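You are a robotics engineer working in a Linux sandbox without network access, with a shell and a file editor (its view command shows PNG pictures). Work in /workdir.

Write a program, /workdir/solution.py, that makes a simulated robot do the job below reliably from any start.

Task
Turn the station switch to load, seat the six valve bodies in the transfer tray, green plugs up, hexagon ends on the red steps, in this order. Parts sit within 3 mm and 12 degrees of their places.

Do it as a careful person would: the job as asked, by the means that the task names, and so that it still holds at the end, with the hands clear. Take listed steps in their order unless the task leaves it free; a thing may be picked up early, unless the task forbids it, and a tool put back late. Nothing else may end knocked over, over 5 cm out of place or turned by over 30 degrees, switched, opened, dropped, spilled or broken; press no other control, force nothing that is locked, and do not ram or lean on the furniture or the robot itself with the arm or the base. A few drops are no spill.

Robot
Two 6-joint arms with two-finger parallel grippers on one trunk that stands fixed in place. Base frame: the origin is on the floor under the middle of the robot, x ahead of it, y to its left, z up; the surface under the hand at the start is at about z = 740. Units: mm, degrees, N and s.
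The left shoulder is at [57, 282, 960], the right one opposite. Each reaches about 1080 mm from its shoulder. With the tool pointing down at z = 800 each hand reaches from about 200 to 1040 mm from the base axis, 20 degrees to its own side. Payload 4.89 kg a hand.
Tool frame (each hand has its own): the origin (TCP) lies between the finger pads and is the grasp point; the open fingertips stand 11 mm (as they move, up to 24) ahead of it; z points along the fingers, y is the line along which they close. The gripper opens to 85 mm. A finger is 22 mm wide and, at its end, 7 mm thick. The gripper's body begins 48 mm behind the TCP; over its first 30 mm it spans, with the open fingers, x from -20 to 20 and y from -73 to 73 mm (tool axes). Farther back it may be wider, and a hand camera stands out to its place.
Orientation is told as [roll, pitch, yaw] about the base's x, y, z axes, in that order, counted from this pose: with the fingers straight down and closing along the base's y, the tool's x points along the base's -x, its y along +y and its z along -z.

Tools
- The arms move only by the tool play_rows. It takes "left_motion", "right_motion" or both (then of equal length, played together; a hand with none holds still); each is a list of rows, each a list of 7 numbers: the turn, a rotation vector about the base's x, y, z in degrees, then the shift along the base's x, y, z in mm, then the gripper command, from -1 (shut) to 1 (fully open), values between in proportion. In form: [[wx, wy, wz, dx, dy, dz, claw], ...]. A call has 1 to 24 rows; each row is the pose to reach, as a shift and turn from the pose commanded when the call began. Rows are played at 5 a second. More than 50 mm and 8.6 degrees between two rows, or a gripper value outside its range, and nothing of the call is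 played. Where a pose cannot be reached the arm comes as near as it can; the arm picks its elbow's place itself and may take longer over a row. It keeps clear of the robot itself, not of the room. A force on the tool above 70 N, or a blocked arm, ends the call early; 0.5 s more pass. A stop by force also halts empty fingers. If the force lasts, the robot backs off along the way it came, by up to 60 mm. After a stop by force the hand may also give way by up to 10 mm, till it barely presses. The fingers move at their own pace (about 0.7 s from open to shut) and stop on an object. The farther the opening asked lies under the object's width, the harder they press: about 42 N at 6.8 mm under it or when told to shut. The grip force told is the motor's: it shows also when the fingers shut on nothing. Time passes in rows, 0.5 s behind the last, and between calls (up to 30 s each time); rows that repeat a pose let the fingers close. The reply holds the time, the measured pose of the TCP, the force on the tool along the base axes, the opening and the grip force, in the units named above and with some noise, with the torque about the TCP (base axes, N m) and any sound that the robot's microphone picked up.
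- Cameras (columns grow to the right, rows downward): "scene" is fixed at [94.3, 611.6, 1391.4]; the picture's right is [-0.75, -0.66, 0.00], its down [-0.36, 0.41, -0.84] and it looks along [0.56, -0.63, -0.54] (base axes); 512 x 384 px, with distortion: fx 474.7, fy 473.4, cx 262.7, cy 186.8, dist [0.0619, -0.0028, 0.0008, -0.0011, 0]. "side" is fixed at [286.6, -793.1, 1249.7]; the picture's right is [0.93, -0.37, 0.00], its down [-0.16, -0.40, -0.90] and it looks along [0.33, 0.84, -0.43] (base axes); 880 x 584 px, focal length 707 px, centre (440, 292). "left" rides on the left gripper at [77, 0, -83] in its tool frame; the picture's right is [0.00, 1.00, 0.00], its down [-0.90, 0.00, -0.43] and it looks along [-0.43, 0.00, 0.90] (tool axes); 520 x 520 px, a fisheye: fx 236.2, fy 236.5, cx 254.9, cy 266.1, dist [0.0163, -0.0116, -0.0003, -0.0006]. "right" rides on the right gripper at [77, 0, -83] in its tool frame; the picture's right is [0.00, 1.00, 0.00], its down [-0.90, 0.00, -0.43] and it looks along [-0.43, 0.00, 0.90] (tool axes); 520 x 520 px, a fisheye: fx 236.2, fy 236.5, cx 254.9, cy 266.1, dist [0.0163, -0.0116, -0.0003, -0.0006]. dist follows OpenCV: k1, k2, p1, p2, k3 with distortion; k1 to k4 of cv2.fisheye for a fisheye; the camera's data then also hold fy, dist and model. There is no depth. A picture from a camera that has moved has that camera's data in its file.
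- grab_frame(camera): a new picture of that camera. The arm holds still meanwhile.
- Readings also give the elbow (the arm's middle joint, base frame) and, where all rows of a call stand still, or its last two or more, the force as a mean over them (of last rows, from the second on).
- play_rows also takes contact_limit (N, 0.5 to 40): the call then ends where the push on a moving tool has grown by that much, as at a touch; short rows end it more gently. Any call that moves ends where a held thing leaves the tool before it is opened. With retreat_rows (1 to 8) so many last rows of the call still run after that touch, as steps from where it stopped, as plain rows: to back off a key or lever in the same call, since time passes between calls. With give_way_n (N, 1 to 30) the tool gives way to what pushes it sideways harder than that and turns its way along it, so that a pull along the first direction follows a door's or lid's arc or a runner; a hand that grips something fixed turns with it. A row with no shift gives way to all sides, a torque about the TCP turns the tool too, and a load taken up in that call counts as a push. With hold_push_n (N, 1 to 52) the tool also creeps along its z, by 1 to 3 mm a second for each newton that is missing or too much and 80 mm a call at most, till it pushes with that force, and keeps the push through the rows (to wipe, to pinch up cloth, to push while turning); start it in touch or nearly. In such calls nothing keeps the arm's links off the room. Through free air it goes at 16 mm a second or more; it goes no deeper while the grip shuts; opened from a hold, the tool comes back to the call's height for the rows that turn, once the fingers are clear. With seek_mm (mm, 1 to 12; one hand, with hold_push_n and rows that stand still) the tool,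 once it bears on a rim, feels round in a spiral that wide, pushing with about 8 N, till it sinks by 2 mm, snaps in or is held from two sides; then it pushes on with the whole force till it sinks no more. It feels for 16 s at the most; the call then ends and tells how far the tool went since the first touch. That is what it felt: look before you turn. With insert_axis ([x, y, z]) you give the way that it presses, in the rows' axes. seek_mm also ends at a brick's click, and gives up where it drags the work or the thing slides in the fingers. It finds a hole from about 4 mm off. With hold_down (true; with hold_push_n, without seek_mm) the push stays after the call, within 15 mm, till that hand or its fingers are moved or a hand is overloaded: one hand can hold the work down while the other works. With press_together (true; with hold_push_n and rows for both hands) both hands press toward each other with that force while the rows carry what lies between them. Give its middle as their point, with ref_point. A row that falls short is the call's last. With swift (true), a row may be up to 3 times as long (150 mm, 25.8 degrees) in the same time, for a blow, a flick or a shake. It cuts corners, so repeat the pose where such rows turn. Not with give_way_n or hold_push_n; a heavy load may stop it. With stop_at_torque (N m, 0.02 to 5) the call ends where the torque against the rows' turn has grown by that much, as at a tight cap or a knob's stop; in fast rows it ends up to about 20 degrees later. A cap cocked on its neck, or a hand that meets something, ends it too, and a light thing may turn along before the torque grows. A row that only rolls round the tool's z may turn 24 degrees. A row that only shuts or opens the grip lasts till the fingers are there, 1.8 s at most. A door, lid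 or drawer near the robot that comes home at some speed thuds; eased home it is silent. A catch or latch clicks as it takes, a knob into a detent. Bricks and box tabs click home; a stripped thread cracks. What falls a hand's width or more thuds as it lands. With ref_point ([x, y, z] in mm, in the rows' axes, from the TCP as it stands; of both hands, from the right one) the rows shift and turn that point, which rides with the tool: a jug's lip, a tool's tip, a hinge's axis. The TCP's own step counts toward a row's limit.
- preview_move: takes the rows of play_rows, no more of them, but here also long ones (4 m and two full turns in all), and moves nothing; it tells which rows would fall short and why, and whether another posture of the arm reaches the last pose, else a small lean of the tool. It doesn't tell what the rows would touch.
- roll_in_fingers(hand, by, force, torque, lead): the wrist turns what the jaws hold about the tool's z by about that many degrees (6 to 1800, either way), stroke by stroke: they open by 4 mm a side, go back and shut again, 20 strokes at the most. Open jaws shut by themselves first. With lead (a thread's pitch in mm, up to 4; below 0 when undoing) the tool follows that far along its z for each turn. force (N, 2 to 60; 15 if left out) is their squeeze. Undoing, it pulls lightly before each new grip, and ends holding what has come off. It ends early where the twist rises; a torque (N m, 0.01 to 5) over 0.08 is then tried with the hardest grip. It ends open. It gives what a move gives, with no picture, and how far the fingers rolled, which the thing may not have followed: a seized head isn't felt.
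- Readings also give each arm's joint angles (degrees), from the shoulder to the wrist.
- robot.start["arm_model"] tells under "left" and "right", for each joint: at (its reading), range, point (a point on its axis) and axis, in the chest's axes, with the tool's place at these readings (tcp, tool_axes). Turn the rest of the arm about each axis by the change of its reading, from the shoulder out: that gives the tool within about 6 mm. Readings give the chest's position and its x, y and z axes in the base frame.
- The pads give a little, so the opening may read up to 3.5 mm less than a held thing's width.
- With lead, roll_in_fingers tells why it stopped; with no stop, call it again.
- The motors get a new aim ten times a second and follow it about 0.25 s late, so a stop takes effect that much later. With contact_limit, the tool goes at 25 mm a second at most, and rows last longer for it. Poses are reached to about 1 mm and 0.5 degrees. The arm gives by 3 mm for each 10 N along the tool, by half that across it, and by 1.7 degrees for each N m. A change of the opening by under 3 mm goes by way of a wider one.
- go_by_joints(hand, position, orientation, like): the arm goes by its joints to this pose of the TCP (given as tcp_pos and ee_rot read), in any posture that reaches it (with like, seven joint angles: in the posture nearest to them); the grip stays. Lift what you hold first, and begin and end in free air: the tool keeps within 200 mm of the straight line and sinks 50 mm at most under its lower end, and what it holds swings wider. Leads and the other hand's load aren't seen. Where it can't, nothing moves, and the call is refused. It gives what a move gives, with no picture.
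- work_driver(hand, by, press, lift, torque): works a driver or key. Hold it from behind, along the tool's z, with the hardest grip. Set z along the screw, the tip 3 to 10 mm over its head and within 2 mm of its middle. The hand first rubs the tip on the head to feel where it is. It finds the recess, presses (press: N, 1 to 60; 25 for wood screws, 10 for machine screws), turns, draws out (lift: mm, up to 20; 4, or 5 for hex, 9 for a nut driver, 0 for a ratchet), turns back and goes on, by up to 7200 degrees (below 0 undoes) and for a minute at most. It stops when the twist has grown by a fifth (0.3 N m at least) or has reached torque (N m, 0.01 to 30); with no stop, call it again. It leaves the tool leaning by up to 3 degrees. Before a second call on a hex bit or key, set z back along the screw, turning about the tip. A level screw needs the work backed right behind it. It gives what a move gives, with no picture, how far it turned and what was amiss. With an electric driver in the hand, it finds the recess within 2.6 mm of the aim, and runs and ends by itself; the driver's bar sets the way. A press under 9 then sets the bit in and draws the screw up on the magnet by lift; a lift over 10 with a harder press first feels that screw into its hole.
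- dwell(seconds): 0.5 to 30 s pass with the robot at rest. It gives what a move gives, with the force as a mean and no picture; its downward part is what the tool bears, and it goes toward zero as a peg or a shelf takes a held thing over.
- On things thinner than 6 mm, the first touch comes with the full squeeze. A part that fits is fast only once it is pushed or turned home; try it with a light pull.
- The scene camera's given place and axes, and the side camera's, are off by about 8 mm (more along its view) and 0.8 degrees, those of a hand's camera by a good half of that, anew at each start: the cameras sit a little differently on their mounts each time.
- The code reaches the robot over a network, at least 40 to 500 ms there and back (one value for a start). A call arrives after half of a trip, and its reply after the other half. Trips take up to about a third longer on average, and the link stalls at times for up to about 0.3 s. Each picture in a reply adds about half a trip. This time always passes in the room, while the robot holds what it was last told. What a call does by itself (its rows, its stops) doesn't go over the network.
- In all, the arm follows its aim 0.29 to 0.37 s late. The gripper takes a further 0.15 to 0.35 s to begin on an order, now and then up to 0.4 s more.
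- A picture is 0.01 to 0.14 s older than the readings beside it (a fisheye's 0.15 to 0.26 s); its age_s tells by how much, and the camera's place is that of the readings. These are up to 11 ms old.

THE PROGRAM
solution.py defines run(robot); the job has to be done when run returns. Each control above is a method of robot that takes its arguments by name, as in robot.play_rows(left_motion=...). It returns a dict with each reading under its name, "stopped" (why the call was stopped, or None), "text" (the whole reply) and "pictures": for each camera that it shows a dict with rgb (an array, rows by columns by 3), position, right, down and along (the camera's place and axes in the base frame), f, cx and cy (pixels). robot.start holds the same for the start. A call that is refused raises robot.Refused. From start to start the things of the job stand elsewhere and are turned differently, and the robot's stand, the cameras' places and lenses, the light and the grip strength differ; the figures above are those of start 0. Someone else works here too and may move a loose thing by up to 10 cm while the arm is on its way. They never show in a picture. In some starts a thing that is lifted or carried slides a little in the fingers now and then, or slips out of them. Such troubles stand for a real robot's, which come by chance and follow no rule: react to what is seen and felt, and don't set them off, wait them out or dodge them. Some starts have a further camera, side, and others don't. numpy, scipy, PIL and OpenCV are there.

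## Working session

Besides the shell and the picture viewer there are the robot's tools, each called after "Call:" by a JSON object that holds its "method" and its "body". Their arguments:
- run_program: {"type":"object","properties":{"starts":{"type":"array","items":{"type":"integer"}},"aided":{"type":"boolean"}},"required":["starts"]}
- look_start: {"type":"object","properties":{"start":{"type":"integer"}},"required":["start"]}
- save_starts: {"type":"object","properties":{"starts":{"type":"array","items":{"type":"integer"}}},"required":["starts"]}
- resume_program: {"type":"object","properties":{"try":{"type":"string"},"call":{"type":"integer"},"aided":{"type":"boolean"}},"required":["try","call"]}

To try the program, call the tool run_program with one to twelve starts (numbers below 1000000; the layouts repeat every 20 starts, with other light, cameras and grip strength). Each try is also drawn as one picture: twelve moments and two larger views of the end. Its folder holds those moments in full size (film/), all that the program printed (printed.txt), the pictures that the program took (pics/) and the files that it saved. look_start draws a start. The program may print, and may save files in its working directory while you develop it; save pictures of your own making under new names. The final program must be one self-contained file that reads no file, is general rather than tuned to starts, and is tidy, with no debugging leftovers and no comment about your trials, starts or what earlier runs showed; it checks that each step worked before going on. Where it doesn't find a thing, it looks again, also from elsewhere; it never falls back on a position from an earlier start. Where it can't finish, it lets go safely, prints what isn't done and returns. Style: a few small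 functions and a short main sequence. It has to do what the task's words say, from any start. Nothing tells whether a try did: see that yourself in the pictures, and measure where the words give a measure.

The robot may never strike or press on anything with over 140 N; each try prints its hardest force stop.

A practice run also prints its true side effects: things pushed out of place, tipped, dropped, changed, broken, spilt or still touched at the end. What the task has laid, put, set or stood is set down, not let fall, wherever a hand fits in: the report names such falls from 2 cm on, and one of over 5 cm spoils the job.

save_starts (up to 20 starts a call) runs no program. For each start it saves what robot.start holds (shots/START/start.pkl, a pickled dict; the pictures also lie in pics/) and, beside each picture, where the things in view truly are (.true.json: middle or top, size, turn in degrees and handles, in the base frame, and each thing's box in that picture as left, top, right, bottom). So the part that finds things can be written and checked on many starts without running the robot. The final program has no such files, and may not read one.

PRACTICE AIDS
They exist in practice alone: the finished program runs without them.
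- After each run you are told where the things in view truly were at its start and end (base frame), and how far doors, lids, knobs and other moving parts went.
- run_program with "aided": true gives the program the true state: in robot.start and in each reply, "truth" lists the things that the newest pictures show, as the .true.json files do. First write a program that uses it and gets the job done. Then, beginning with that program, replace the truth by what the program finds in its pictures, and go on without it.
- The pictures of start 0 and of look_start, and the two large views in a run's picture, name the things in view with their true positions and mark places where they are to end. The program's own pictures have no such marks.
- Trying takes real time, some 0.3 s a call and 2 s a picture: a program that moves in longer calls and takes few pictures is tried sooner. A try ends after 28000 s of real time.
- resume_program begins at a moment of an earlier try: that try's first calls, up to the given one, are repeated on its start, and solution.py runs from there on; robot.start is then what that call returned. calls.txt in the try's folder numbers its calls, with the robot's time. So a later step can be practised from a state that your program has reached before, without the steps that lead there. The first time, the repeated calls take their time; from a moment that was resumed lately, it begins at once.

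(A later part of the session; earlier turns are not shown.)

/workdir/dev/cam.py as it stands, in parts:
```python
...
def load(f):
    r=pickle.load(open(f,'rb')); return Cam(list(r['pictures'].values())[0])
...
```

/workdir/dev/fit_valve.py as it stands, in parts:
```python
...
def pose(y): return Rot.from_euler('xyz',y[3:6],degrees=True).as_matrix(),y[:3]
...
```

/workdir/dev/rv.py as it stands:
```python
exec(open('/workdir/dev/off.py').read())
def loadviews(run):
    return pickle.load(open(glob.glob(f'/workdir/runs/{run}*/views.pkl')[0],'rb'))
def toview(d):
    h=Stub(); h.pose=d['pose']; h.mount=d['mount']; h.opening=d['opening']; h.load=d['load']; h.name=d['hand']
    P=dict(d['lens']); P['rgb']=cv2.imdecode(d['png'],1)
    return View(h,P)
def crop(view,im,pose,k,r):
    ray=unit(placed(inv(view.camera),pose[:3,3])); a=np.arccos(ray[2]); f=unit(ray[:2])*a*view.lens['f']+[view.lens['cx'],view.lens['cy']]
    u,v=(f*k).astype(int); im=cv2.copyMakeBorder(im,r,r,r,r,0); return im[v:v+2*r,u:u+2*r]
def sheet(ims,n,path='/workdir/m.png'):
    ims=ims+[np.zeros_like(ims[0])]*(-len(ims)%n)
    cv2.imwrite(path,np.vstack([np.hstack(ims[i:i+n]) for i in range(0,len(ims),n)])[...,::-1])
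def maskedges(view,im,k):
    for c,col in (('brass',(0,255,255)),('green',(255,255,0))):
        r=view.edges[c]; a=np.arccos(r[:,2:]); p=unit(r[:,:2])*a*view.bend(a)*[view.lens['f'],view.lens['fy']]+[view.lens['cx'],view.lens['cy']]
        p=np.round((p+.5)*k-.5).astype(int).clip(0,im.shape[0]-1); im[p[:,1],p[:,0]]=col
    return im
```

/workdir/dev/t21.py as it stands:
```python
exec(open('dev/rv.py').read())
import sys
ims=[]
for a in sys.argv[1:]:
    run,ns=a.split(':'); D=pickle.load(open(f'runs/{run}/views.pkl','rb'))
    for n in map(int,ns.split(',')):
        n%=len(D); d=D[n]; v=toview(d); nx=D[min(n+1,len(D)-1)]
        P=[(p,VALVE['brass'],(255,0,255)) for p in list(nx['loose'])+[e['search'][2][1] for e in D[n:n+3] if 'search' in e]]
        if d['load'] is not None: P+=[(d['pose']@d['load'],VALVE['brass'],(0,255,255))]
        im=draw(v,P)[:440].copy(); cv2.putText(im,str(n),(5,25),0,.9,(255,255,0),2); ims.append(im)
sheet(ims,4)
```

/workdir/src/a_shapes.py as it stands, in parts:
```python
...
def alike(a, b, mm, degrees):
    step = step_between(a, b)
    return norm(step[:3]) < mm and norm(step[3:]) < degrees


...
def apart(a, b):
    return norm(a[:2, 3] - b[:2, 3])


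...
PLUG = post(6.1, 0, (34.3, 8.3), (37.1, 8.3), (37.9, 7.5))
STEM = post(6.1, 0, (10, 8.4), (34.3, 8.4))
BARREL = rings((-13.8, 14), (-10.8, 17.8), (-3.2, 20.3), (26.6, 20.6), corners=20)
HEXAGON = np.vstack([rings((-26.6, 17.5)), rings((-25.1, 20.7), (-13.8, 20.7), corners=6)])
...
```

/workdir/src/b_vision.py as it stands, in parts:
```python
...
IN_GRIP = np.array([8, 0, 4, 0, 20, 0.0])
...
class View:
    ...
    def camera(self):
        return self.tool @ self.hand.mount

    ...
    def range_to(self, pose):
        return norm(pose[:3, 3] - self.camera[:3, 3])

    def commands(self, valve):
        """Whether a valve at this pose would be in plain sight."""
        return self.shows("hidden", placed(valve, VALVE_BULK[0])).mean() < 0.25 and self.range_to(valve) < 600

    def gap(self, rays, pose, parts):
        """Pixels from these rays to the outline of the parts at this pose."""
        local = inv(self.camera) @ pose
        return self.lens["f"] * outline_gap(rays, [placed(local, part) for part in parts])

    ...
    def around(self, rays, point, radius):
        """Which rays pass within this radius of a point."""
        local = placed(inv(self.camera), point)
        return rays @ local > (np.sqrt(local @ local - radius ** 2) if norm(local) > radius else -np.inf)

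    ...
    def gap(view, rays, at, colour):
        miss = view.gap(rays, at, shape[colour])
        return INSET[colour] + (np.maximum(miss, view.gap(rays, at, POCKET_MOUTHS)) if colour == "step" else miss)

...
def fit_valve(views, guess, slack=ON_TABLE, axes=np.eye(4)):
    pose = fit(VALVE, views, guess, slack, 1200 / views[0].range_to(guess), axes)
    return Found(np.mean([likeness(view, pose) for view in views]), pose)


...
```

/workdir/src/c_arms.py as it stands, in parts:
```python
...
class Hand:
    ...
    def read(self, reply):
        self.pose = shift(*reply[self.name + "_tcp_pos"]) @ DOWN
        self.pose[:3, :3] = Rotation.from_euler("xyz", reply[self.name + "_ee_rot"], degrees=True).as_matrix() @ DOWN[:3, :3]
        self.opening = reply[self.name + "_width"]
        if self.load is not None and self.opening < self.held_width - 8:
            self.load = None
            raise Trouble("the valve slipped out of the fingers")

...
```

View /workdir/m.png

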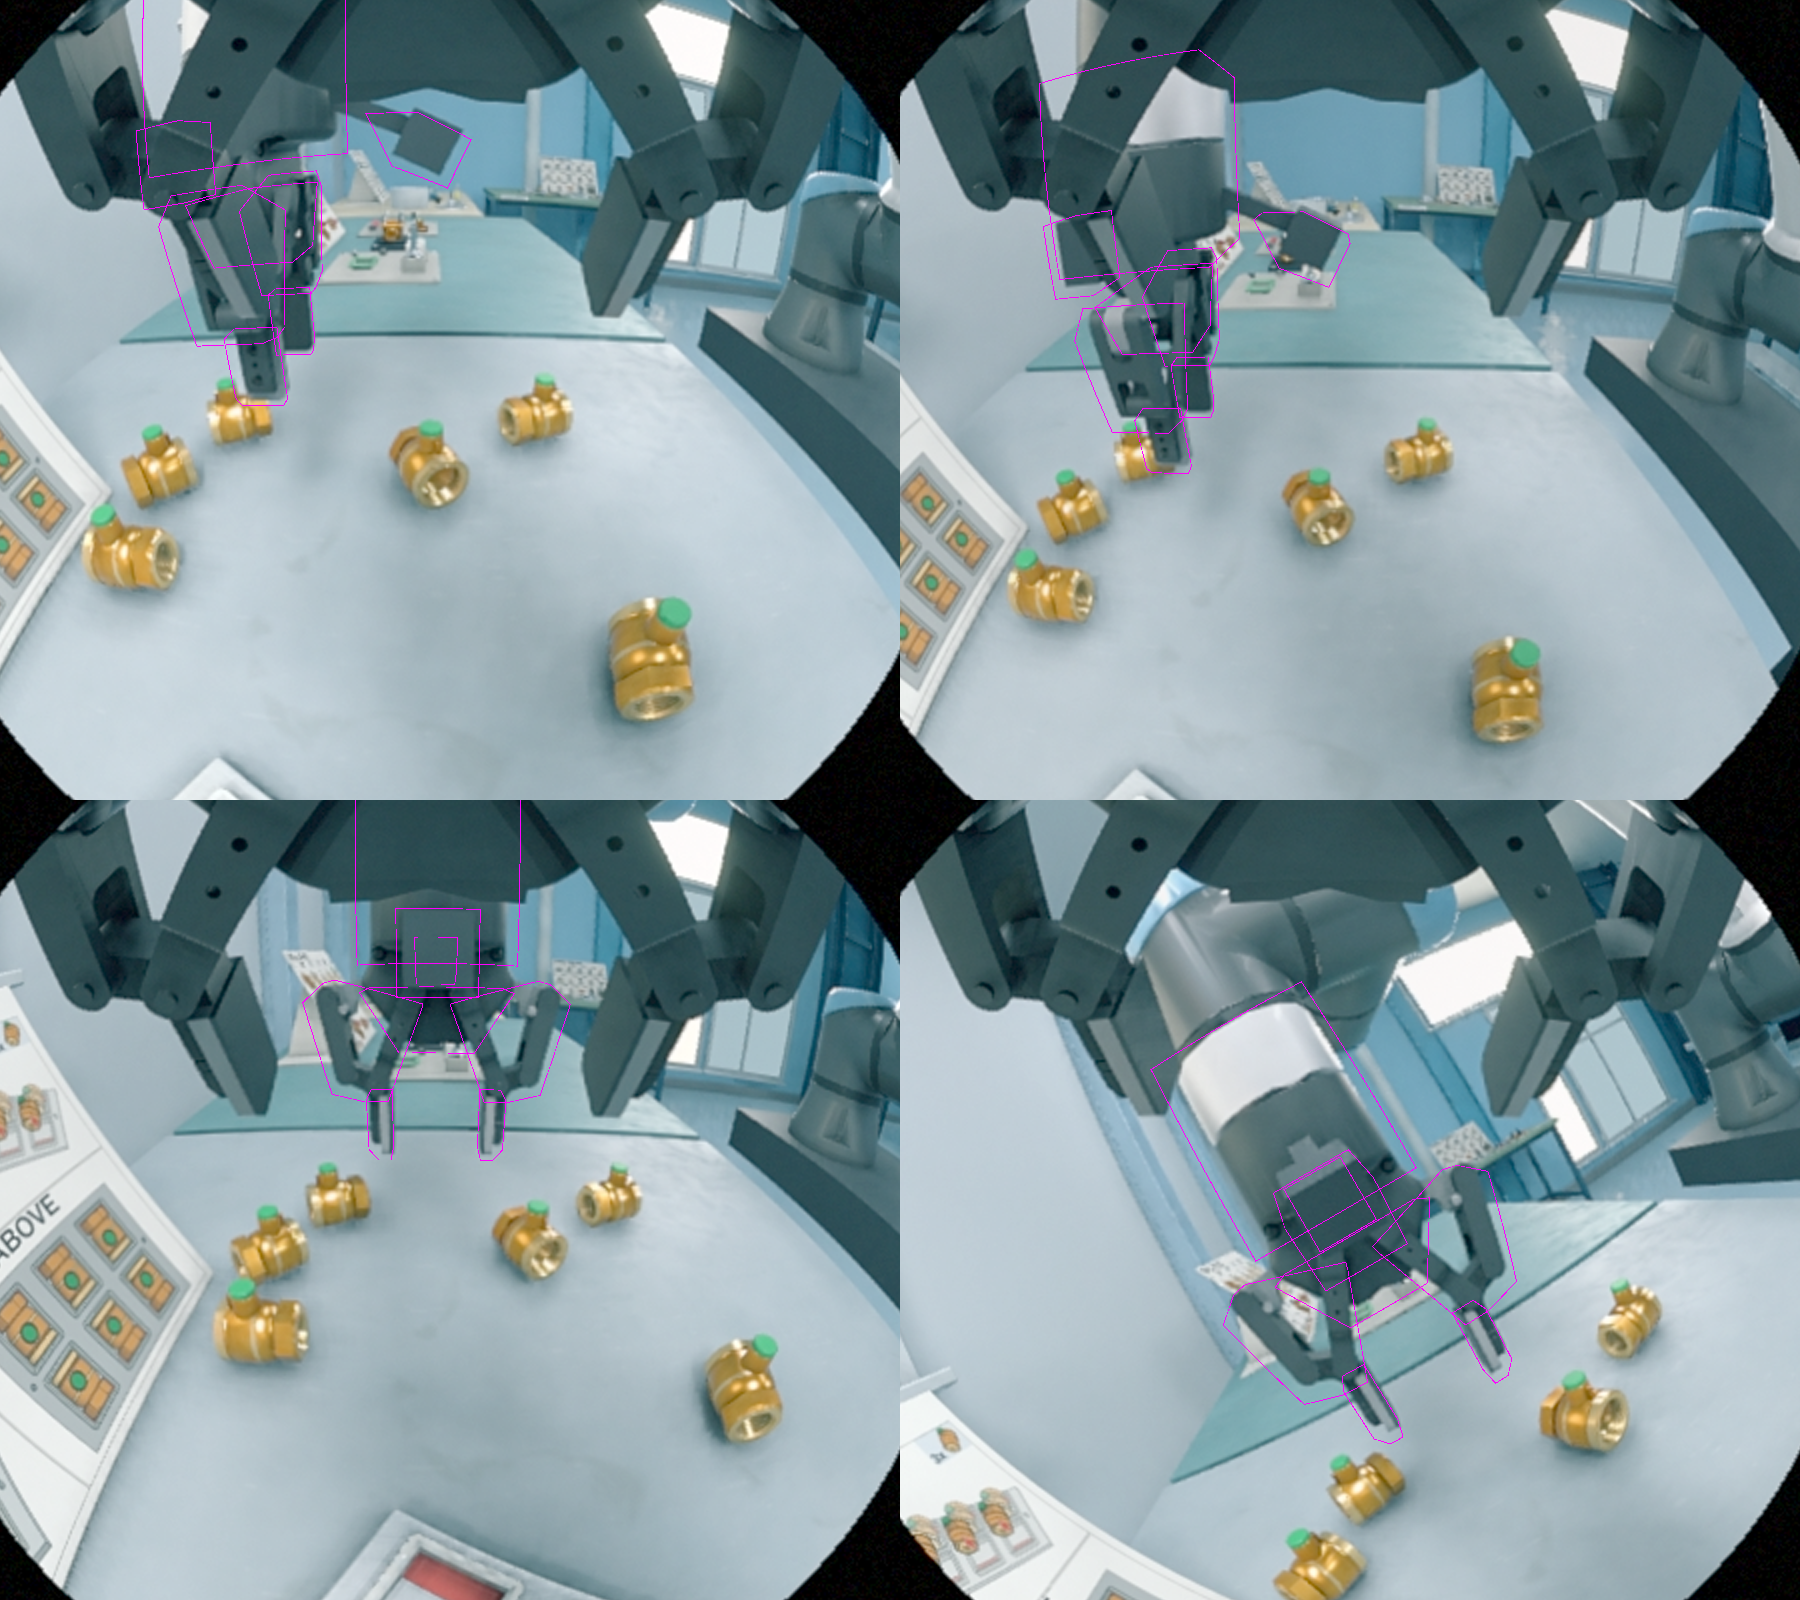

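```bash
cd /workdir && grep -nE "^ *(30[89]|31[0-7])\b" runs/019_start33/calls.txt | cut -c1-260; cat > solution.py <<'E'
def run(robot):
    show = lambda r: print({k: r[k] for k in r if k.startswith('right_') and ('tcp' in k or 'ft' in k or 'torque' in k or 'width' in k)}, r.get('stopped'))
    show(robot.start); print(robot.start['text'][-600:])
    show(robot.dwell(seconds=1))
    claw = -0.98837
    for k in range(2):
        r = robot.play_rows(right_motion=[[0, 0, 0, 0, 0, 0, claw]] * 15, hold_push_n=4.5, insert_axis=[0, 0, -1]); show(r); print(r['text'][-500:])
        show(robot.dwell(seconds=1))
E
```

```text
308:308 596.0 s grab_frame
309:309 597.8 s play_rows
310:310 601.1 s play_rows
311:311 602.2 s dwell
312:312 602.3 s grab_frame
313:313 603.7 s play_rows
314:314 607.5 s play_rows
315:315 609.4 s play_rows
316:316 610.9 s play_rows
317:317 612.2 s play_rows
```

Call:
{"method": "resume_program", "body": {"try": "019_start33", "call": 313, "aided": true}}

```text
start 33: the program ran to its end; ended at 602 s after 5 calls; force stops 0; side effects: none; picture: runs/021_start33/film.png
truly, at the start (base frame, mm): station switch middle [738.0, 385.0, 806.0], turned to -40.0 degrees (shut -40.0, open 40.0); transfer tray middle [801.0, 68.0, 751.0], turned -86.0 degrees; plugged valve body middle [867.0, -260.0, 769.0], turned 71.0 degrees; plugged valve body middle [790.0, -217.0, 769.0], turned -119.0 degrees; plugged valve body middle [641.0, -279.0, 769.0], turned -32.0 degrees; plugged valve body middle [654.0, 10.0, 769.0], turned 98.0 degrees; plugged valve body middle [855.0, -120.0, 769.0], turned 33.0 degrees; plugged valve body middle [703.0, -191.0, 769.0], turned -135.0 degrees
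truly, at the end (base frame, mm): station switch middle [738.0, 385.0, 806.0], turned to 40.0 degrees (shut -40.0, open 40.0); transfer tray middle [801.0, 68.0, 751.0], turned -86.0 degrees; plugged valve body middle [843.0, -7.0, 779.0], turned -177.0 degrees; plugged valve body middle [765.0, 66.0, 779.0], turned 3.0 degrees; plugged valve body middle [619.0, -337.0, 758.0], turned 57.0 degrees; plugged valve body middle [577.0, 30.0, 758.0], turned 63.0 degrees; plugged valve body middle [776.0, -123.0, 769.0], turned 14.0 degrees; plugged valve body middle [839.0, 71.0, 779.0], turned -176.0 degrees
truly, parts that move: station switch turns from -40 (shut) to 40 (open) degrees: -40 at the start, -40 to 40 on the way, 40 at the end
{'right_tcp_pos': [600.4, -89.9, 812.3], 'right_ft_force': [0.8, 0.0, 0.1], 'right_torque': [0.03, 0.01, -0.02], 'right_width': 0.0} None
 [-0.01, 0.01, 0.01]
left_width: 84.8
left_grip_force: 0.0
left_joint angles: [-41.5, -17.2, 0.0, 111.2, 93.9, 90.1, -41.7]
left_elbow: [-31.4, 328.6, 1366.2]
right_tcp_pos: [600.4, -89.9, 812.3]
right_ee_rot: [-0.3, -55.1, 89.6]
right_ft_force: [0.8, 0.0, 0.1]
right_torque: [0.03, 0.01, -0.02]
right_width: 0.0
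right_grip_force: 35.8
right_joint angles: [-0.3, 37.3, 0.0, 115.4, 153.3, 34.9, -89.5]
right_elbow: [315.5, -412.6, 1298.3]
right joints allow a turn about the tool's z of: [260.0, -80.0]
chest position: [-0.1, 0.1, 959.8]
chest axes: [[1.0, 0.0, 0.0], [0.0, 1.0, 0.0], [0.0, 0.0, 1.0]]
{'right_tcp_pos': [600.4, -90.0, 812.3], 'right_ft_force': [-0.1, -0.6, -0.7], 'right_torque': [0.01, 0.03, 0.0], 'right_width': 0.0} None
{'right_tcp_pos': [600.9, -90.4, 791.5], 'right_ft_force': [-0.5, 0.4, -1.0], 'right_torque': [0.03, 0.0, 0.0], 'right_width': 0.0} None
-31.4, 328.6, 1366.2]
right_tcp_pos: [600.9, -90.4, 791.5]
right_ee_rot: [-0.3, -55.1, 89.7]
right_ft_force: [-0.5, 0.4, -1.0]
right_mean force: [0.08, -0.1, -0.03]
right_torque: [0.03, 0.0, 0.0]
right_width: 0.0
right_grip_force: 35.3
right_joint angles: [-0.3, 40.1, 0.0, 115.2, 155.9, 34.9, -89.5]
right_elbow: [333.7, -413.5, 1283.1]
right joints allow a turn about the tool's z of: [260.0, -80.0]
chest position: [-0.1, 0.1, 959.8]
chest axes: [[1.0, 0.0, 0.0], [0.0, 1.0, 0.0], [0.0, 0.0, 1.0]]
{'right_tcp_pos': [600.9, -90.4, 791.5], 'right_ft_force': [0.2, 0.4, 0.5], 'right_torque': [0.02, -0.01, -0.01], 'right_width': 0.0} None
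{'right_tcp_pos': [600.2, -90.1, 770.4], 'right_ft_force': [-0.1, -0.2, 0.1], 'right_torque': [-0.01, 0.03, 0.03], 'right_width': 0.0} None
.4, 328.6, 1366.2]
right_tcp_pos: [600.2, -90.1, 770.4]
right_ee_rot: [-0.3, -55.1, 89.6]
right_ft_force: [-0.1, -0.2, 0.1]
right_mean force: [0.27, -0.11, 0.06]
right_torque: [-0.01, 0.03, 0.03]
right_width: 0.0
right_grip_force: 35.6
right_joint angles: [-0.3, 43.0, 0.0, 114.9, 158.4, 34.9, -89.5]
right_elbow: [350.3, -415.0, 1271.6]
right joints allow a turn about the tool's z of: [260.0, -80.0]
chest position: [-0.1, 0.1, 959.8]
chest axes: [[1.0, 0.0, 0.0], [0.0, 1.0, 0.0], [0.0, 0.0, 1.0]]
{'right_tcp_pos': [600.2, -90.2, 770.4], 'right_ft_force': [0.3, 0.4, -0.2], 'right_torque': [0.03, 0.01, -0.02], 'right_width': 0.0} None
```

```bash
cd /workdir && grep -c any_valve runs/019_*/log.txt; grep -h "take_stock" runs/019_start8/log.txt runs/019_start11/log.txt | grep -v "unclear \[\]" | cut -c1-110; cat > dev/t25.py <<'E'
exec(open('dev/rv.py').read())
from multiprocessing import Pool
def parts(view,pose):
    near = view.around(view.rays, pose[:3, 3], 48) & ~view.hidden
    rays, green = view.rays[near], view.masks["green"][near]
    plug = view.gap(rays, pose, [PLUG]) < 0
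    if (view.camera[:3, 3] - pose[:3, 3]) @ pose[:3, 2] < 0: plug &= view.gap(rays, pose, [HEXAGON, BARREL, STEM]) > 0
    whole = np.pi * (26 * view.lens["f"] / view.range_to(pose)) ** 2
    return plug.sum()/whole, green[plug].mean() if plug.any() else 1
def one(r):
    D=pickle.load(open(r,'rb')); out=[]
    for n,d in enumerate(D):
        if d['load'] is None and d['opening']<80 and d['loose']:
            v=toview(d); p=min(d['loose'],key=lambda p:apart(p,d['pose']))
            if apart(p,d['pose'])>40: continue
            f=fit_valve([v],p); out.append((r[5:-10],n,'pick',v.commands(p),round(f.score,2),*np.round(parts(v,f.pose),2),round(p[2,2],1),alike(f.pose,p,4,6)))
        elif d['load'] is not None:
            v=toview(d); p=d['pose']@(D[n+1]['load'] if n+1<len(D) and D[n+1]['load'] is not None else d['load']); f=fit_valve([v],p,IN_GRIP,d['pose'])
            out.append((r[5:-10],n,'grip',D[n-1]['load'] is None,round(f.score,2),*np.round(parts(v,f.pose),2),round(d['opening']),True))
    return out
if __name__=='__main__':
    with Pool(2) as p: R=sum(p.map(one,sorted(glob.glob('runs/01[1-9]*/views.pkl'))),[])
    pickle.dump(R,open('dev/t25.pkl','wb'))
    f=lambda r:' '.join(map(str,r))
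    for kind,flag in(('pick',True),('pick',False),('grip',True),('grip',False)):
        Q=[r for r in R if r[2]==kind and r[3]==flag]; print(kind,flag,len(Q),np.percentile([r[4] for r in Q],[0,5,25,50,100]))
        for r in sorted(Q,key=lambda r:r[4])[:9]: print('   ',f(r))
        print('  plug'); 
        for r in sorted([r for r in Q if r[5]>.03],key=lambda r:r[6])[:6]: print('   ',f(r))
E
time python3 dev/t25.py
```

```text
runs/019_start11/log.txt:1
runs/019_start33/log.txt:2
runs/019_start42/log.txt:0
runs/019_start77/log.txt:2
runs/019_start8/log.txt:0
runs/019_start89/log.txt:4
[103s c55 p14] take_stock seated 0 unclear [[508.0, -32.0]] loose (693.4,-62.6,761.0 y-19.2 t0.0) (518.3,-259.multiprocessing.pool.RemoteTraceback: 
"""
Traceback (most recent call last):
  File "/workdir/dev/t25.py", line 14, in one
    v=toview(d); p=min(d['loose'],key=lambda p:apart(p,d['pose']))
                   ~~~^^^^^^^^^^^^^^^^^^^^^^^^^^^^^^^^^^^^^^^^^^^^
  File "/workdir/dev/t25.py", line 14, in <lambda>
    v=toview(d); p=min(d['loose'],key=lambda p:apart(p,d['pose']))
                                               ~~~~~^^^^^^^^^^^^^
  File "sol", line 64, in apart
TypeError: tuple indices must be integers or slices, not tuple
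"""

The above exception was the direct cause of the following exception:

Traceback (most recent call last):
  File "/workdir/dev/t25.py", line 22, in <module>
    with Pool(2) as p: R=sum(p.map(one,sorted(glob.glob('runs/01[1-9]*/views.pkl'))),[])
                             ~~~~~^^^^^^^^^^^^^^^^^^^^^^^^^^^^^^^^^^^^^^^^^^^^^^^^^^
TypeError: tuple indices must be integers or slices, not tuple

real	1m29.939s
user	2m46.415s
sys	0m3.058s
```

```bash
cd /workdir && sed -i "s/runs\/01\[1-9\]\*/runs\/01[2-9]*/; s/if d\['load'\] is None and d\['opening'\]<80 and d\['loose'\]:/d['loose']=[x[1] if isinstance(x,tuple) else x for x in d['loose']]\n        if d['load'] is None and d['opening']<80 and d['loose']:/" dev/t25.py && time python3 dev/t25.py
```

```text
pick True 169 [-0.77  0.68  0.83  0.87  0.94]
    012_start4 27 pick True -0.77 0.15 0.0 1.0 False
    014_start2 57 pick True -0.77 0.14 0.0 1.0 False
    012_start5 45 pick True -0.74 0.14 0.0 1.0 True
    014_start7 59 pick True -0.74 0.14 0.0 1.0 True
    019_start33 70 pick True -0.73 0.14 0.0 1.0 True
    019_start33 73 pick True 0.5 0.14 0.0 1.0 True
    013_start10 44 pick True 0.66 0.13 0.98 1.0 True
    012_start4 68 pick True 0.67 0.04 0.94 0.0 True
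    019_start33 60 pick True 0.68 0.0 1.0 -0.4 True
  plug
    012_start4 27 pick True -0.77 0.15 0.0 1.0 False
    012_start5 45 pick True -0.74 0.14 0.0 1.0 True
    014_start2 57 pick True -0.77 0.14 0.0 1.0 False
    014_start7 59 pick True -0.74 0.14 0.0 1.0 True
    019_start33 70 pick True -0.73 0.14 0.0 1.0 True
    019_start33 73 pick True 0.5 0.14 0.0 1.0 TrueTraceback (most recent call last):
  File "/workdir/dev/t25.py", line 27, in <module>
    Q=[r for r in R if r[2]==kind and r[3]==flag]; print(kind,flag,len(Q),np.percentile([r[4] for r in Q],[0,5,25,50,100]))
                                                                          ~~~~~~~~~~~~~^^^^^^^^^^^^^^^^^^^^^^^^^^^^^^^^^^^
    return _quantile_unchecked(
        a, q, axis, out, overwrite_input, method, keepdims, weights)
    return _ureduce(a,
                    func=_quantile_ureduce_func,
    ...<5 lines>...
                    overwrite_input=overwrite_input,
                    method=method)
    r = func(a, **kwargs)
    result = _quantile(arr,
                       quantiles=q,
    ...<2 lines>...
                       out=out,
                       weights=wgt)
    slices_having_nans = np.isnan(arr[-1, ...])
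                                  ~~~^^^^^^^^^
IndexError: index -1 is out of bounds for axis 0 with size 0

real	1m52.518s
user	3m21.834s
sys	0m4.097s
```

```bash
cd /workdir && python3 - <<'E'
import pickle,numpy as np
R=pickle.load(open('dev/t25.pkl','rb')); f=lambda r:' '.join(map(str,r))
for kind,flag in(('pick',True),('grip',True),('grip',False)):
    Q=[r for r in R if r[2]==kind and r[3]==flag]; print(kind,flag,len(Q),np.percentile([r[4] for r in Q],[0,5,25,50,100]))
    for r in sorted(Q,key=lambda r:r[4])[5*(kind=='pick'):][:10]: print('   ',f(r))
    print('  plug')
    for r in sorted([r for r in Q if r[5]>.03],key=lambda r:r[6])[5*(kind=='pick'):][:7]: print('   ',f(r))
E
grep -B3 -A3 "did not close" runs/019_start42/log.txt runs/019_start33/log.txt | cut -c1-330
```

```text
pick True 169 [-0.77   0.684  0.83   0.87   0.94 ]
    019_start33 73 pick True 0.5 0.14 0.0 1.0 True
    013_start10 44 pick True 0.66 0.13 0.98 1.0 True
    012_start4 68 pick True 0.67 0.04 0.94 0.0 True
    019_start33 60 pick True 0.68 0.0 1.0 -0.4 True
    012_start4 92 pick True 0.69 0.05 0.67 -0.8 True
    019_start77 29 pick True 0.7 0.04 0.98 0.0 True
    014_start2 76 pick True 0.72 0.02 0.74 -0.1 True
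    012_start5 90 pick True 0.74 0.07 0.9 -0.3 True
    014_start2 41 pick True 0.74 0.01 0.57 -0.4 True
    012_start4 97 pick True 0.77 0.15 0.99 0.0 True
  plug
    019_start33 73 pick True 0.5 0.14 0.0 1.0 True
    012_start4 92 pick True 0.69 0.05 0.67 -0.8 True
    019_start89 63 pick True 0.8 0.04 0.67 -0.4 True
    014_start2 60 pick True 0.77 0.14 0.68 1.0 True
    019_start33 14 pick True 0.87 0.14 0.89 1.0 True
    019_start33 65 pick True 0.87 0.14 0.89 1.0 True
    012_start5 90 pick True 0.74 0.07 0.9 -0.3 True
grip True 113 [0.44  0.616 0.71  0.76  0.9  ]
    019_start33 74 grip True 0.44 0.14 0.0 43 True
    014_start2 61 grip True 0.52 0.12 0.8 42 True
    019_start77 60 grip True 0.55 0.12 0.93 42 True
    019_start77 55 grip True 0.58 0.12 0.96 42 True
    013_start10 85 grip True 0.59 0.05 0.38 54 True
    012_start4 88 grip True 0.61 0.14 0.6 42 True
    019_start77 40 grip True 0.62 0.12 0.96 42 True
    014_start2 102 grip True 0.64 0.12 0.96 42 True
    019_start11 38 grip True 0.64 0.12 0.97 42 True
    019_start77 45 grip True 0.64 0.12 0.96 42 True
  plug
    019_start33 74 grip True 0.44 0.14 0.0 43 True
    013_start10 85 grip True 0.59 0.05 0.38 54 True
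    014_start7 21 grip True 0.67 0.07 0.55 18 True
    019_start77 30 grip True 0.68 0.05 0.55 42 True
    012_start4 88 grip True 0.61 0.14 0.6 42 True
    019_start77 22 grip True 0.66 0.04 0.61 44 True
    014_start2 61 grip True 0.52 0.12 0.8 42 True
grip False 126 [0.44 0.61 0.69 0.73 0.9 ]
    019_start33 75 grip False 0.44 0.04 0.59 43 True
    019_start33 77 grip False 0.44 0.14 0.0 43 True
    019_start33 76 grip False 0.45 0.13 0.0 43 True
    012_start5 97 grip False 0.52 0.13 0.67 42 True
    012_start2 116 grip False 0.53 0.12 0.76 42 True
    012_start4 89 grip False 0.54 0.14 0.53 42 True
    014_start2 62 grip False 0.61 0.12 0.82 42 True
    019_start77 46 grip False 0.61 0.12 0.94 42 True
    019_start77 61 grip False 0.63 0.12 0.92 42 True
    013_start10 86 grip False 0.64 0.05 0.48 54 True
  plug
    019_start33 76 grip False 0.45 0.13 0.0 43 True
    019_start33 77 grip False 0.44 0.14 0.0 43 True
    013_start10 86 grip False 0.64 0.05 0.48 54 True
    019_start77 31 grip False 0.68 0.05 0.51 42 True
    012_start4 89 grip False 0.54 0.14 0.53 42 True
    013_start10 87 grip False 0.66 0.05 0.54 54 True
    019_start33 75 grip False 0.44 0.04 0.59 43 True
runs/019_start42/log.txt-[299s c146 p30] check_tray tray (622.8,243.9,740.0 y138.0 t0.0) seated [ 0.3 -0.1 -0.6 -1.  -0.5  0.7] [-0.1 -1.3 -0.2 -0.7 -0.5  0.3] [-1.4  0.4 -0.1  0.1 -0.3  0.2] n3 cpu 3.3
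runs/019_start42/log.txt-[299s c146 p30] plan right valve (680.6,-120.6,761.0 y-149.1 t0.0) grasp w42 x9 cost-1 tilt0 -> (541.9,267.4,771.0 y48.0 t0.0) cpu 0.5
runs/019_start42/log.txt-[316s c152 p31] take_stock seated 3 unclear [] loose (921.5,-84.6,761.0 y-75.2 t0.0) (680.9,-121.2,761.0 y-149.2 t0.0) (873.5,-229.7,761.0 y139.2 t0.0) cpu 0.3
runs/019_start42/log.txt:[326s c157 p31] pick_up TROUBLE the fingers did not close on the valve as they should
runs/019_start42/log.txt-[343s c166 p33] take_stock seated 3 unclear [] loose (921.5,-84.6,761.0 y-75.2 t0.0) (873.5,-229.7,761.0 y139.2 t0.0) cpu 0.2
runs/019_start42/log.txt-[343s c166 p33] take_stock seated 3 unclear [] loose (921.5,-84.6,761.0 y-75.2 t0.0) (873.5,-229.7,761.0 y139.2 t0.0) cpu 0.2
runs/019_start42/log.txt-[343s c166 p33] check_tray tray (622.8,243.9,740.0 y138.2 t0.0) seated [ 0.2  0.1 -0.6 -0.4 -0.1 -0.4] [-0.  -1.  -0.5  0.2  0.   0.3] [-1.1  0.4 -0.4  0.5 -0.1  0.4] n3 cpu 2.8
--
runs/019_start33/log.txt-[101s c55 p14] take_stock seated 0 unclear [] loose (854.5,-118.9,761.0 y32.2 t0.0) (864.5,-261.2,761.0 y69.6 t0.0) (788.6,-218.0,761.0 y-118.7 t0.0) (653.0,8.1,761.0 y94.9 t0.0) (702.1,-191.8,761.0 y-134.7 t0.0) (640.2,-279.0,761.0 y-33.2 t0.0) cpu 1.3
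runs/019_start33/log.txt-[101s c55 p14] plan right valve (854.5,-118.9,761.0 y32.2 t0.0) grasp w42 x9 cost-1 tilt0 -> (842.3,-5.7,771.0 y-176.5 t0.0) cpu 1.0
runs/019_start33/log.txt-[108s c59 p15] take_stock seated 0 unclear [] loose (854.4,-120.3,761.0 y32.7 t0.0) (866.1,-259.6,761.0 y71.3 t0.0) (790.2,-216.2,761.0 y-118.7 t0.0) (653.0,8.1,761.0 y94.9 t0.0) (704.1,-190.3,761.0 y-136.2 t0.0) (640.2,-279.0,761.0 y-33.2 t0.0) cpu 0.7
runs/019_start33/log.txt:[119s c64 p15] pick_up TROUBLE the fingers did not close on the valve as they should
runs/019_start33/log.txt-[128s c72 p17] take_stock seated 0 unclear [] loose (866.1,-259.6,761.0 y71.3 t0.0) (790.2,-216.2,761.0 y-118.7 t0.0) (653.0,8.1,761.0 y94.9 t0.0) (704.1,-190.3,761.0 y-136.2 t0.0) (640.2,-279.0,761.0 y-33.2 t0.0) (776.4,-122.5,761.0 y13.8 t0.0) cpu 0.4
runs/019_start33/log.txt-[128s c72 p17] take_stock seated 0 unclear [] loose (866.1,-259.6,761.0 y71.3 t0.0) (790.2,-216.2,761.0 y-118.7 t0.0) (653.0,8.1,761.0 y94.9 t0.0) (704.1,-190.3,761.0 y-136.2 t0.0) (640.2,-279.0,761.0 y-33.2 t0.0) (776.4,-122.5,761.0 y13.8 t0.0) cpu 0.2
runs/019_start33/log.txt-[128s c72 p17] check_tray tray (801.3,67.5,740.0 y93.5 t0.0) seated  n0 cpu 2.7
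```

```bash
cd /workdir && python3 dev/t21.py 014_start2:60,61 012_start4:88,89 013_start10:85,86 019_start77:60,30 012_start5:97 012_start2:116 019_start89:63 019_start77:22; grep -h "check_grip" runs/01[2-9]*/log.txt | grep -v "change \[0. 0. 0. 0. 0. 0.\]" | sed 's/  */ /g' | cut -c1-170
```

```text
[243s c108 p25] check_grip fit [-0.7 0. 3.8 0.4 4.2 0.7] 0.75 w41.8 change [-0.7 0. 3.8 0.4 4.2 0.7] like 0.75 err[-0.3 -0.2 -1. ] dy-0.6 tt4 cpu 0.2
[1293s c534 p116] check_grip fit [-2.1 0.6 4.2 -0.3 1.5 -0.4] 0.70 w42.1 change [-2.1 0.6 4.2 -0.3 1.5 -0.4] like 0.70 err[-0.3 -2.2 -3.8] dy0.5 tt0 cpu 0.3
[675s c318 p70] check_grip fit [ 0.4 0.7 0.9 -1.4 5.4 -0.8] 0.76 w41.8 change [ 0.4 0.7 0.9 -1.4 5.4 -0.8] like 0.76 err[-0. -1. -2.4] dy0.9 tt1 cpu 0.4
[691s c323 p71] check_grip fit [-0.3 -0.6 -1.8 1.2 -5.4 0.5] 0.84 w41.8 change [-0.3 -0.6 -1.8 1.2 -5.4 0.5] like 0.84 err[ 0.2 -0.6 -0.4] dy-0.1 tt5 cpu 0.3
[443s c230 p53] check_grip fit [13. -0.3 9. 4.7 28.7 -7.1] 0.84 w17.3 change [13. -0.3 9. 4.7 28.7 -7.1] like 0.84 err[ 0.7 -0.7 -1.4] dy-0.7 tt29 cpu 0.2
[595s c315 p71] check_grip fit [ 0.2 0.3 0.5 0.2 -17. 1.6] 0.69 w53.9 change [ 0.2 0.3 0.5 0.2 -17. 1.6] like 0.69 err[ 0.1 -2. -0.6] dy-1.2 tt0 cpu 0.3
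[605s c319 p72] check_grip fit [ 0.9 0.5 -0.5 -1.3 0.8 -1.3] 0.59 w53.9 change [ 0.9 -0. -0.4 1.5 22.6 0.8] like 0.74 err[-0.9 -0.9 0.4] dy1.7 tt129 cpu 3.0
[674s c354 p80] check_grip fit [ -1. 0.5 2.7 12.6 -11.1 2.3] 0.70 w43.2 change [ -1. 0.5 2.7 12.6 -11.1 2.3] like 0.70 err[ 1.8 -0.4 -4.9] dy-3.8 tt112 cpu 0.3
[722s c383 p86] check_grip fit [ 1.6 0.4 -0.2 -7.7 -0.5 -5.2] 0.60 w53.5 change [ 1.6 0.4 -0.2 -7.7 -0.5 -5.2] like 0.60 err[ 0. -1.3 -0.9] dy9.3 tt0 cpu 0.3
[738s c391 p88] check_grip fit [ 0. 0.3 -0.3 5.5 0.5 5.2] 0.63 w53.5 change [ 0. 0.3 -0.3 5.5 0.5 5.2] like 0.63 err[-1. -0.3 1.7] dy-2.4 tt112 cpu 0.2
[787s c420 p94] check_grip fit [-0.2 0.6 3.6 -2. -2.6 2.2] 0.81 w37.6 change [-0.2 0.6 3.6 -2. -2.6 2.2] like 0.81 err[-0.5 -0.1 -2.5] dy-1.7 tt98 cpu 0.3
[538s c237 p48] check_grip fit [ 0.4 0. 0.4 -0. 5.5 0. ] 0.68 w53.6 change [ 0.4 0. 0.4 -0. 5.5 0. ] like 0.68 err[-0.5 1.9 -0.6] dy-0.0 tt1 cpu 0.1
[609s c270 p54] check_grip fit [-0.8 -0. 4.1 -0. 4.5 0. ] 0.73 w42.2 change [-0.8 -0. 4.1 -0. 4.5 0. ] like 0.73 err[ 0.4 -0.1 -1.3] dy0.1 tt4 cpu 0.1
[697s c310 p62] check_grip fit [ 1.3 -0. 0.1 -0. 1.5 0. ] 0.53 w42.5 change [-1.6 0. 8.4 0. 8.3 -0. ] like 0.61 err[ 1.2 3. -8.4] dy-0.1 tt6 cpu 2.1
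[707s c314 p63] check_grip fit [ 2.3 0. -8.8 -0. -7.1 0. ] 0.61 w42.5 change [ 2.3 0. -8.8 -0. -7.1 0. ] like 0.61 err[-1. -0.1 0.4] dy0.3 tt10 cpu 2.5
[502s c247 p56] check_grip fit [ 0.8 -0. -0.4 0. 5.1 -0. ] 0.75 w53.5 change [ 0.8 -0. -0.4 0. 5.1 -0. ] like 0.75 err[-0.3 0.6 -1.4] dy0.8 tt1 cpu 0.2
[152s c84 p19] check_grip fit [-0.6 -0. 4.6 0. -4. -0. ] 0.76 w42.0 change [-0.6 -0. 4.6 0. -4. -0. ] like 0.76 cpu 0.2
[545s c280 p57] check_grip fit [-0.1 0. 4.9 -0. 3.5 -0. ] 0.90 w53.5 change [-0.1 0. 4.9 -0. 3.5 -0. ] like 0.90 cpu 0.1
[596s c308 p62] check_grip fit [ 0.1 -0. 0.2 -0. 5.2 -0. ] 0.79 w53.7 change [ 0.1 -0. 0.2 -0. 5.2 -0. ] like 0.79 cpu 0.1
[728s c378 p75] check_grip fit [ 4. 0. -1.1 -0. 12.2 -0. ] 0.28 w43.3 change [ 2.7 -0. 5.3 -0. -2.7 -0. ] like 0.45 cpu 2.5
[738s c382 p76] check_grip fit [ 2.2 0. -9.7 -0. 11.6 -0. ] 0.37 w43.3 change [ 5.4 0. -20.3 -0. 30.8 -0. ] like 0.44 cpu 1.9
[773s c398 p77] check_grip fit [-0.3 0. 4.1 -0. 4.5 0. ] 0.26 w43.3 change [ -5.8 0. 22.3 0. -27.2 -0. ] like 0.45 cpu 2.2
[782s c402 p78] check_grip fit [-0. 0. 0.5 0. -1.5 -0. ] 0.44 w43.3 change [-27.4 0. 18.4 -0. 83.2 0. ] like 0.56 cpu 2.1
[581s c294 p66] check_grip fit [-0.1 0. 5.6 0. -3.4 -0. ] 0.82 w53.5 change [-0.1 0. 5.6 0. -3.4 -0. ] like 0.82 cpu 0.1
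[751s c376 p80] check_grip fit [-0.3 -0. 5.7 -0. 7.3 0. ] 0.81 w42.0 change [-0.3 -0. 5.7 -0. 7.3 0. ] like 0.81 cpu 0.1
```

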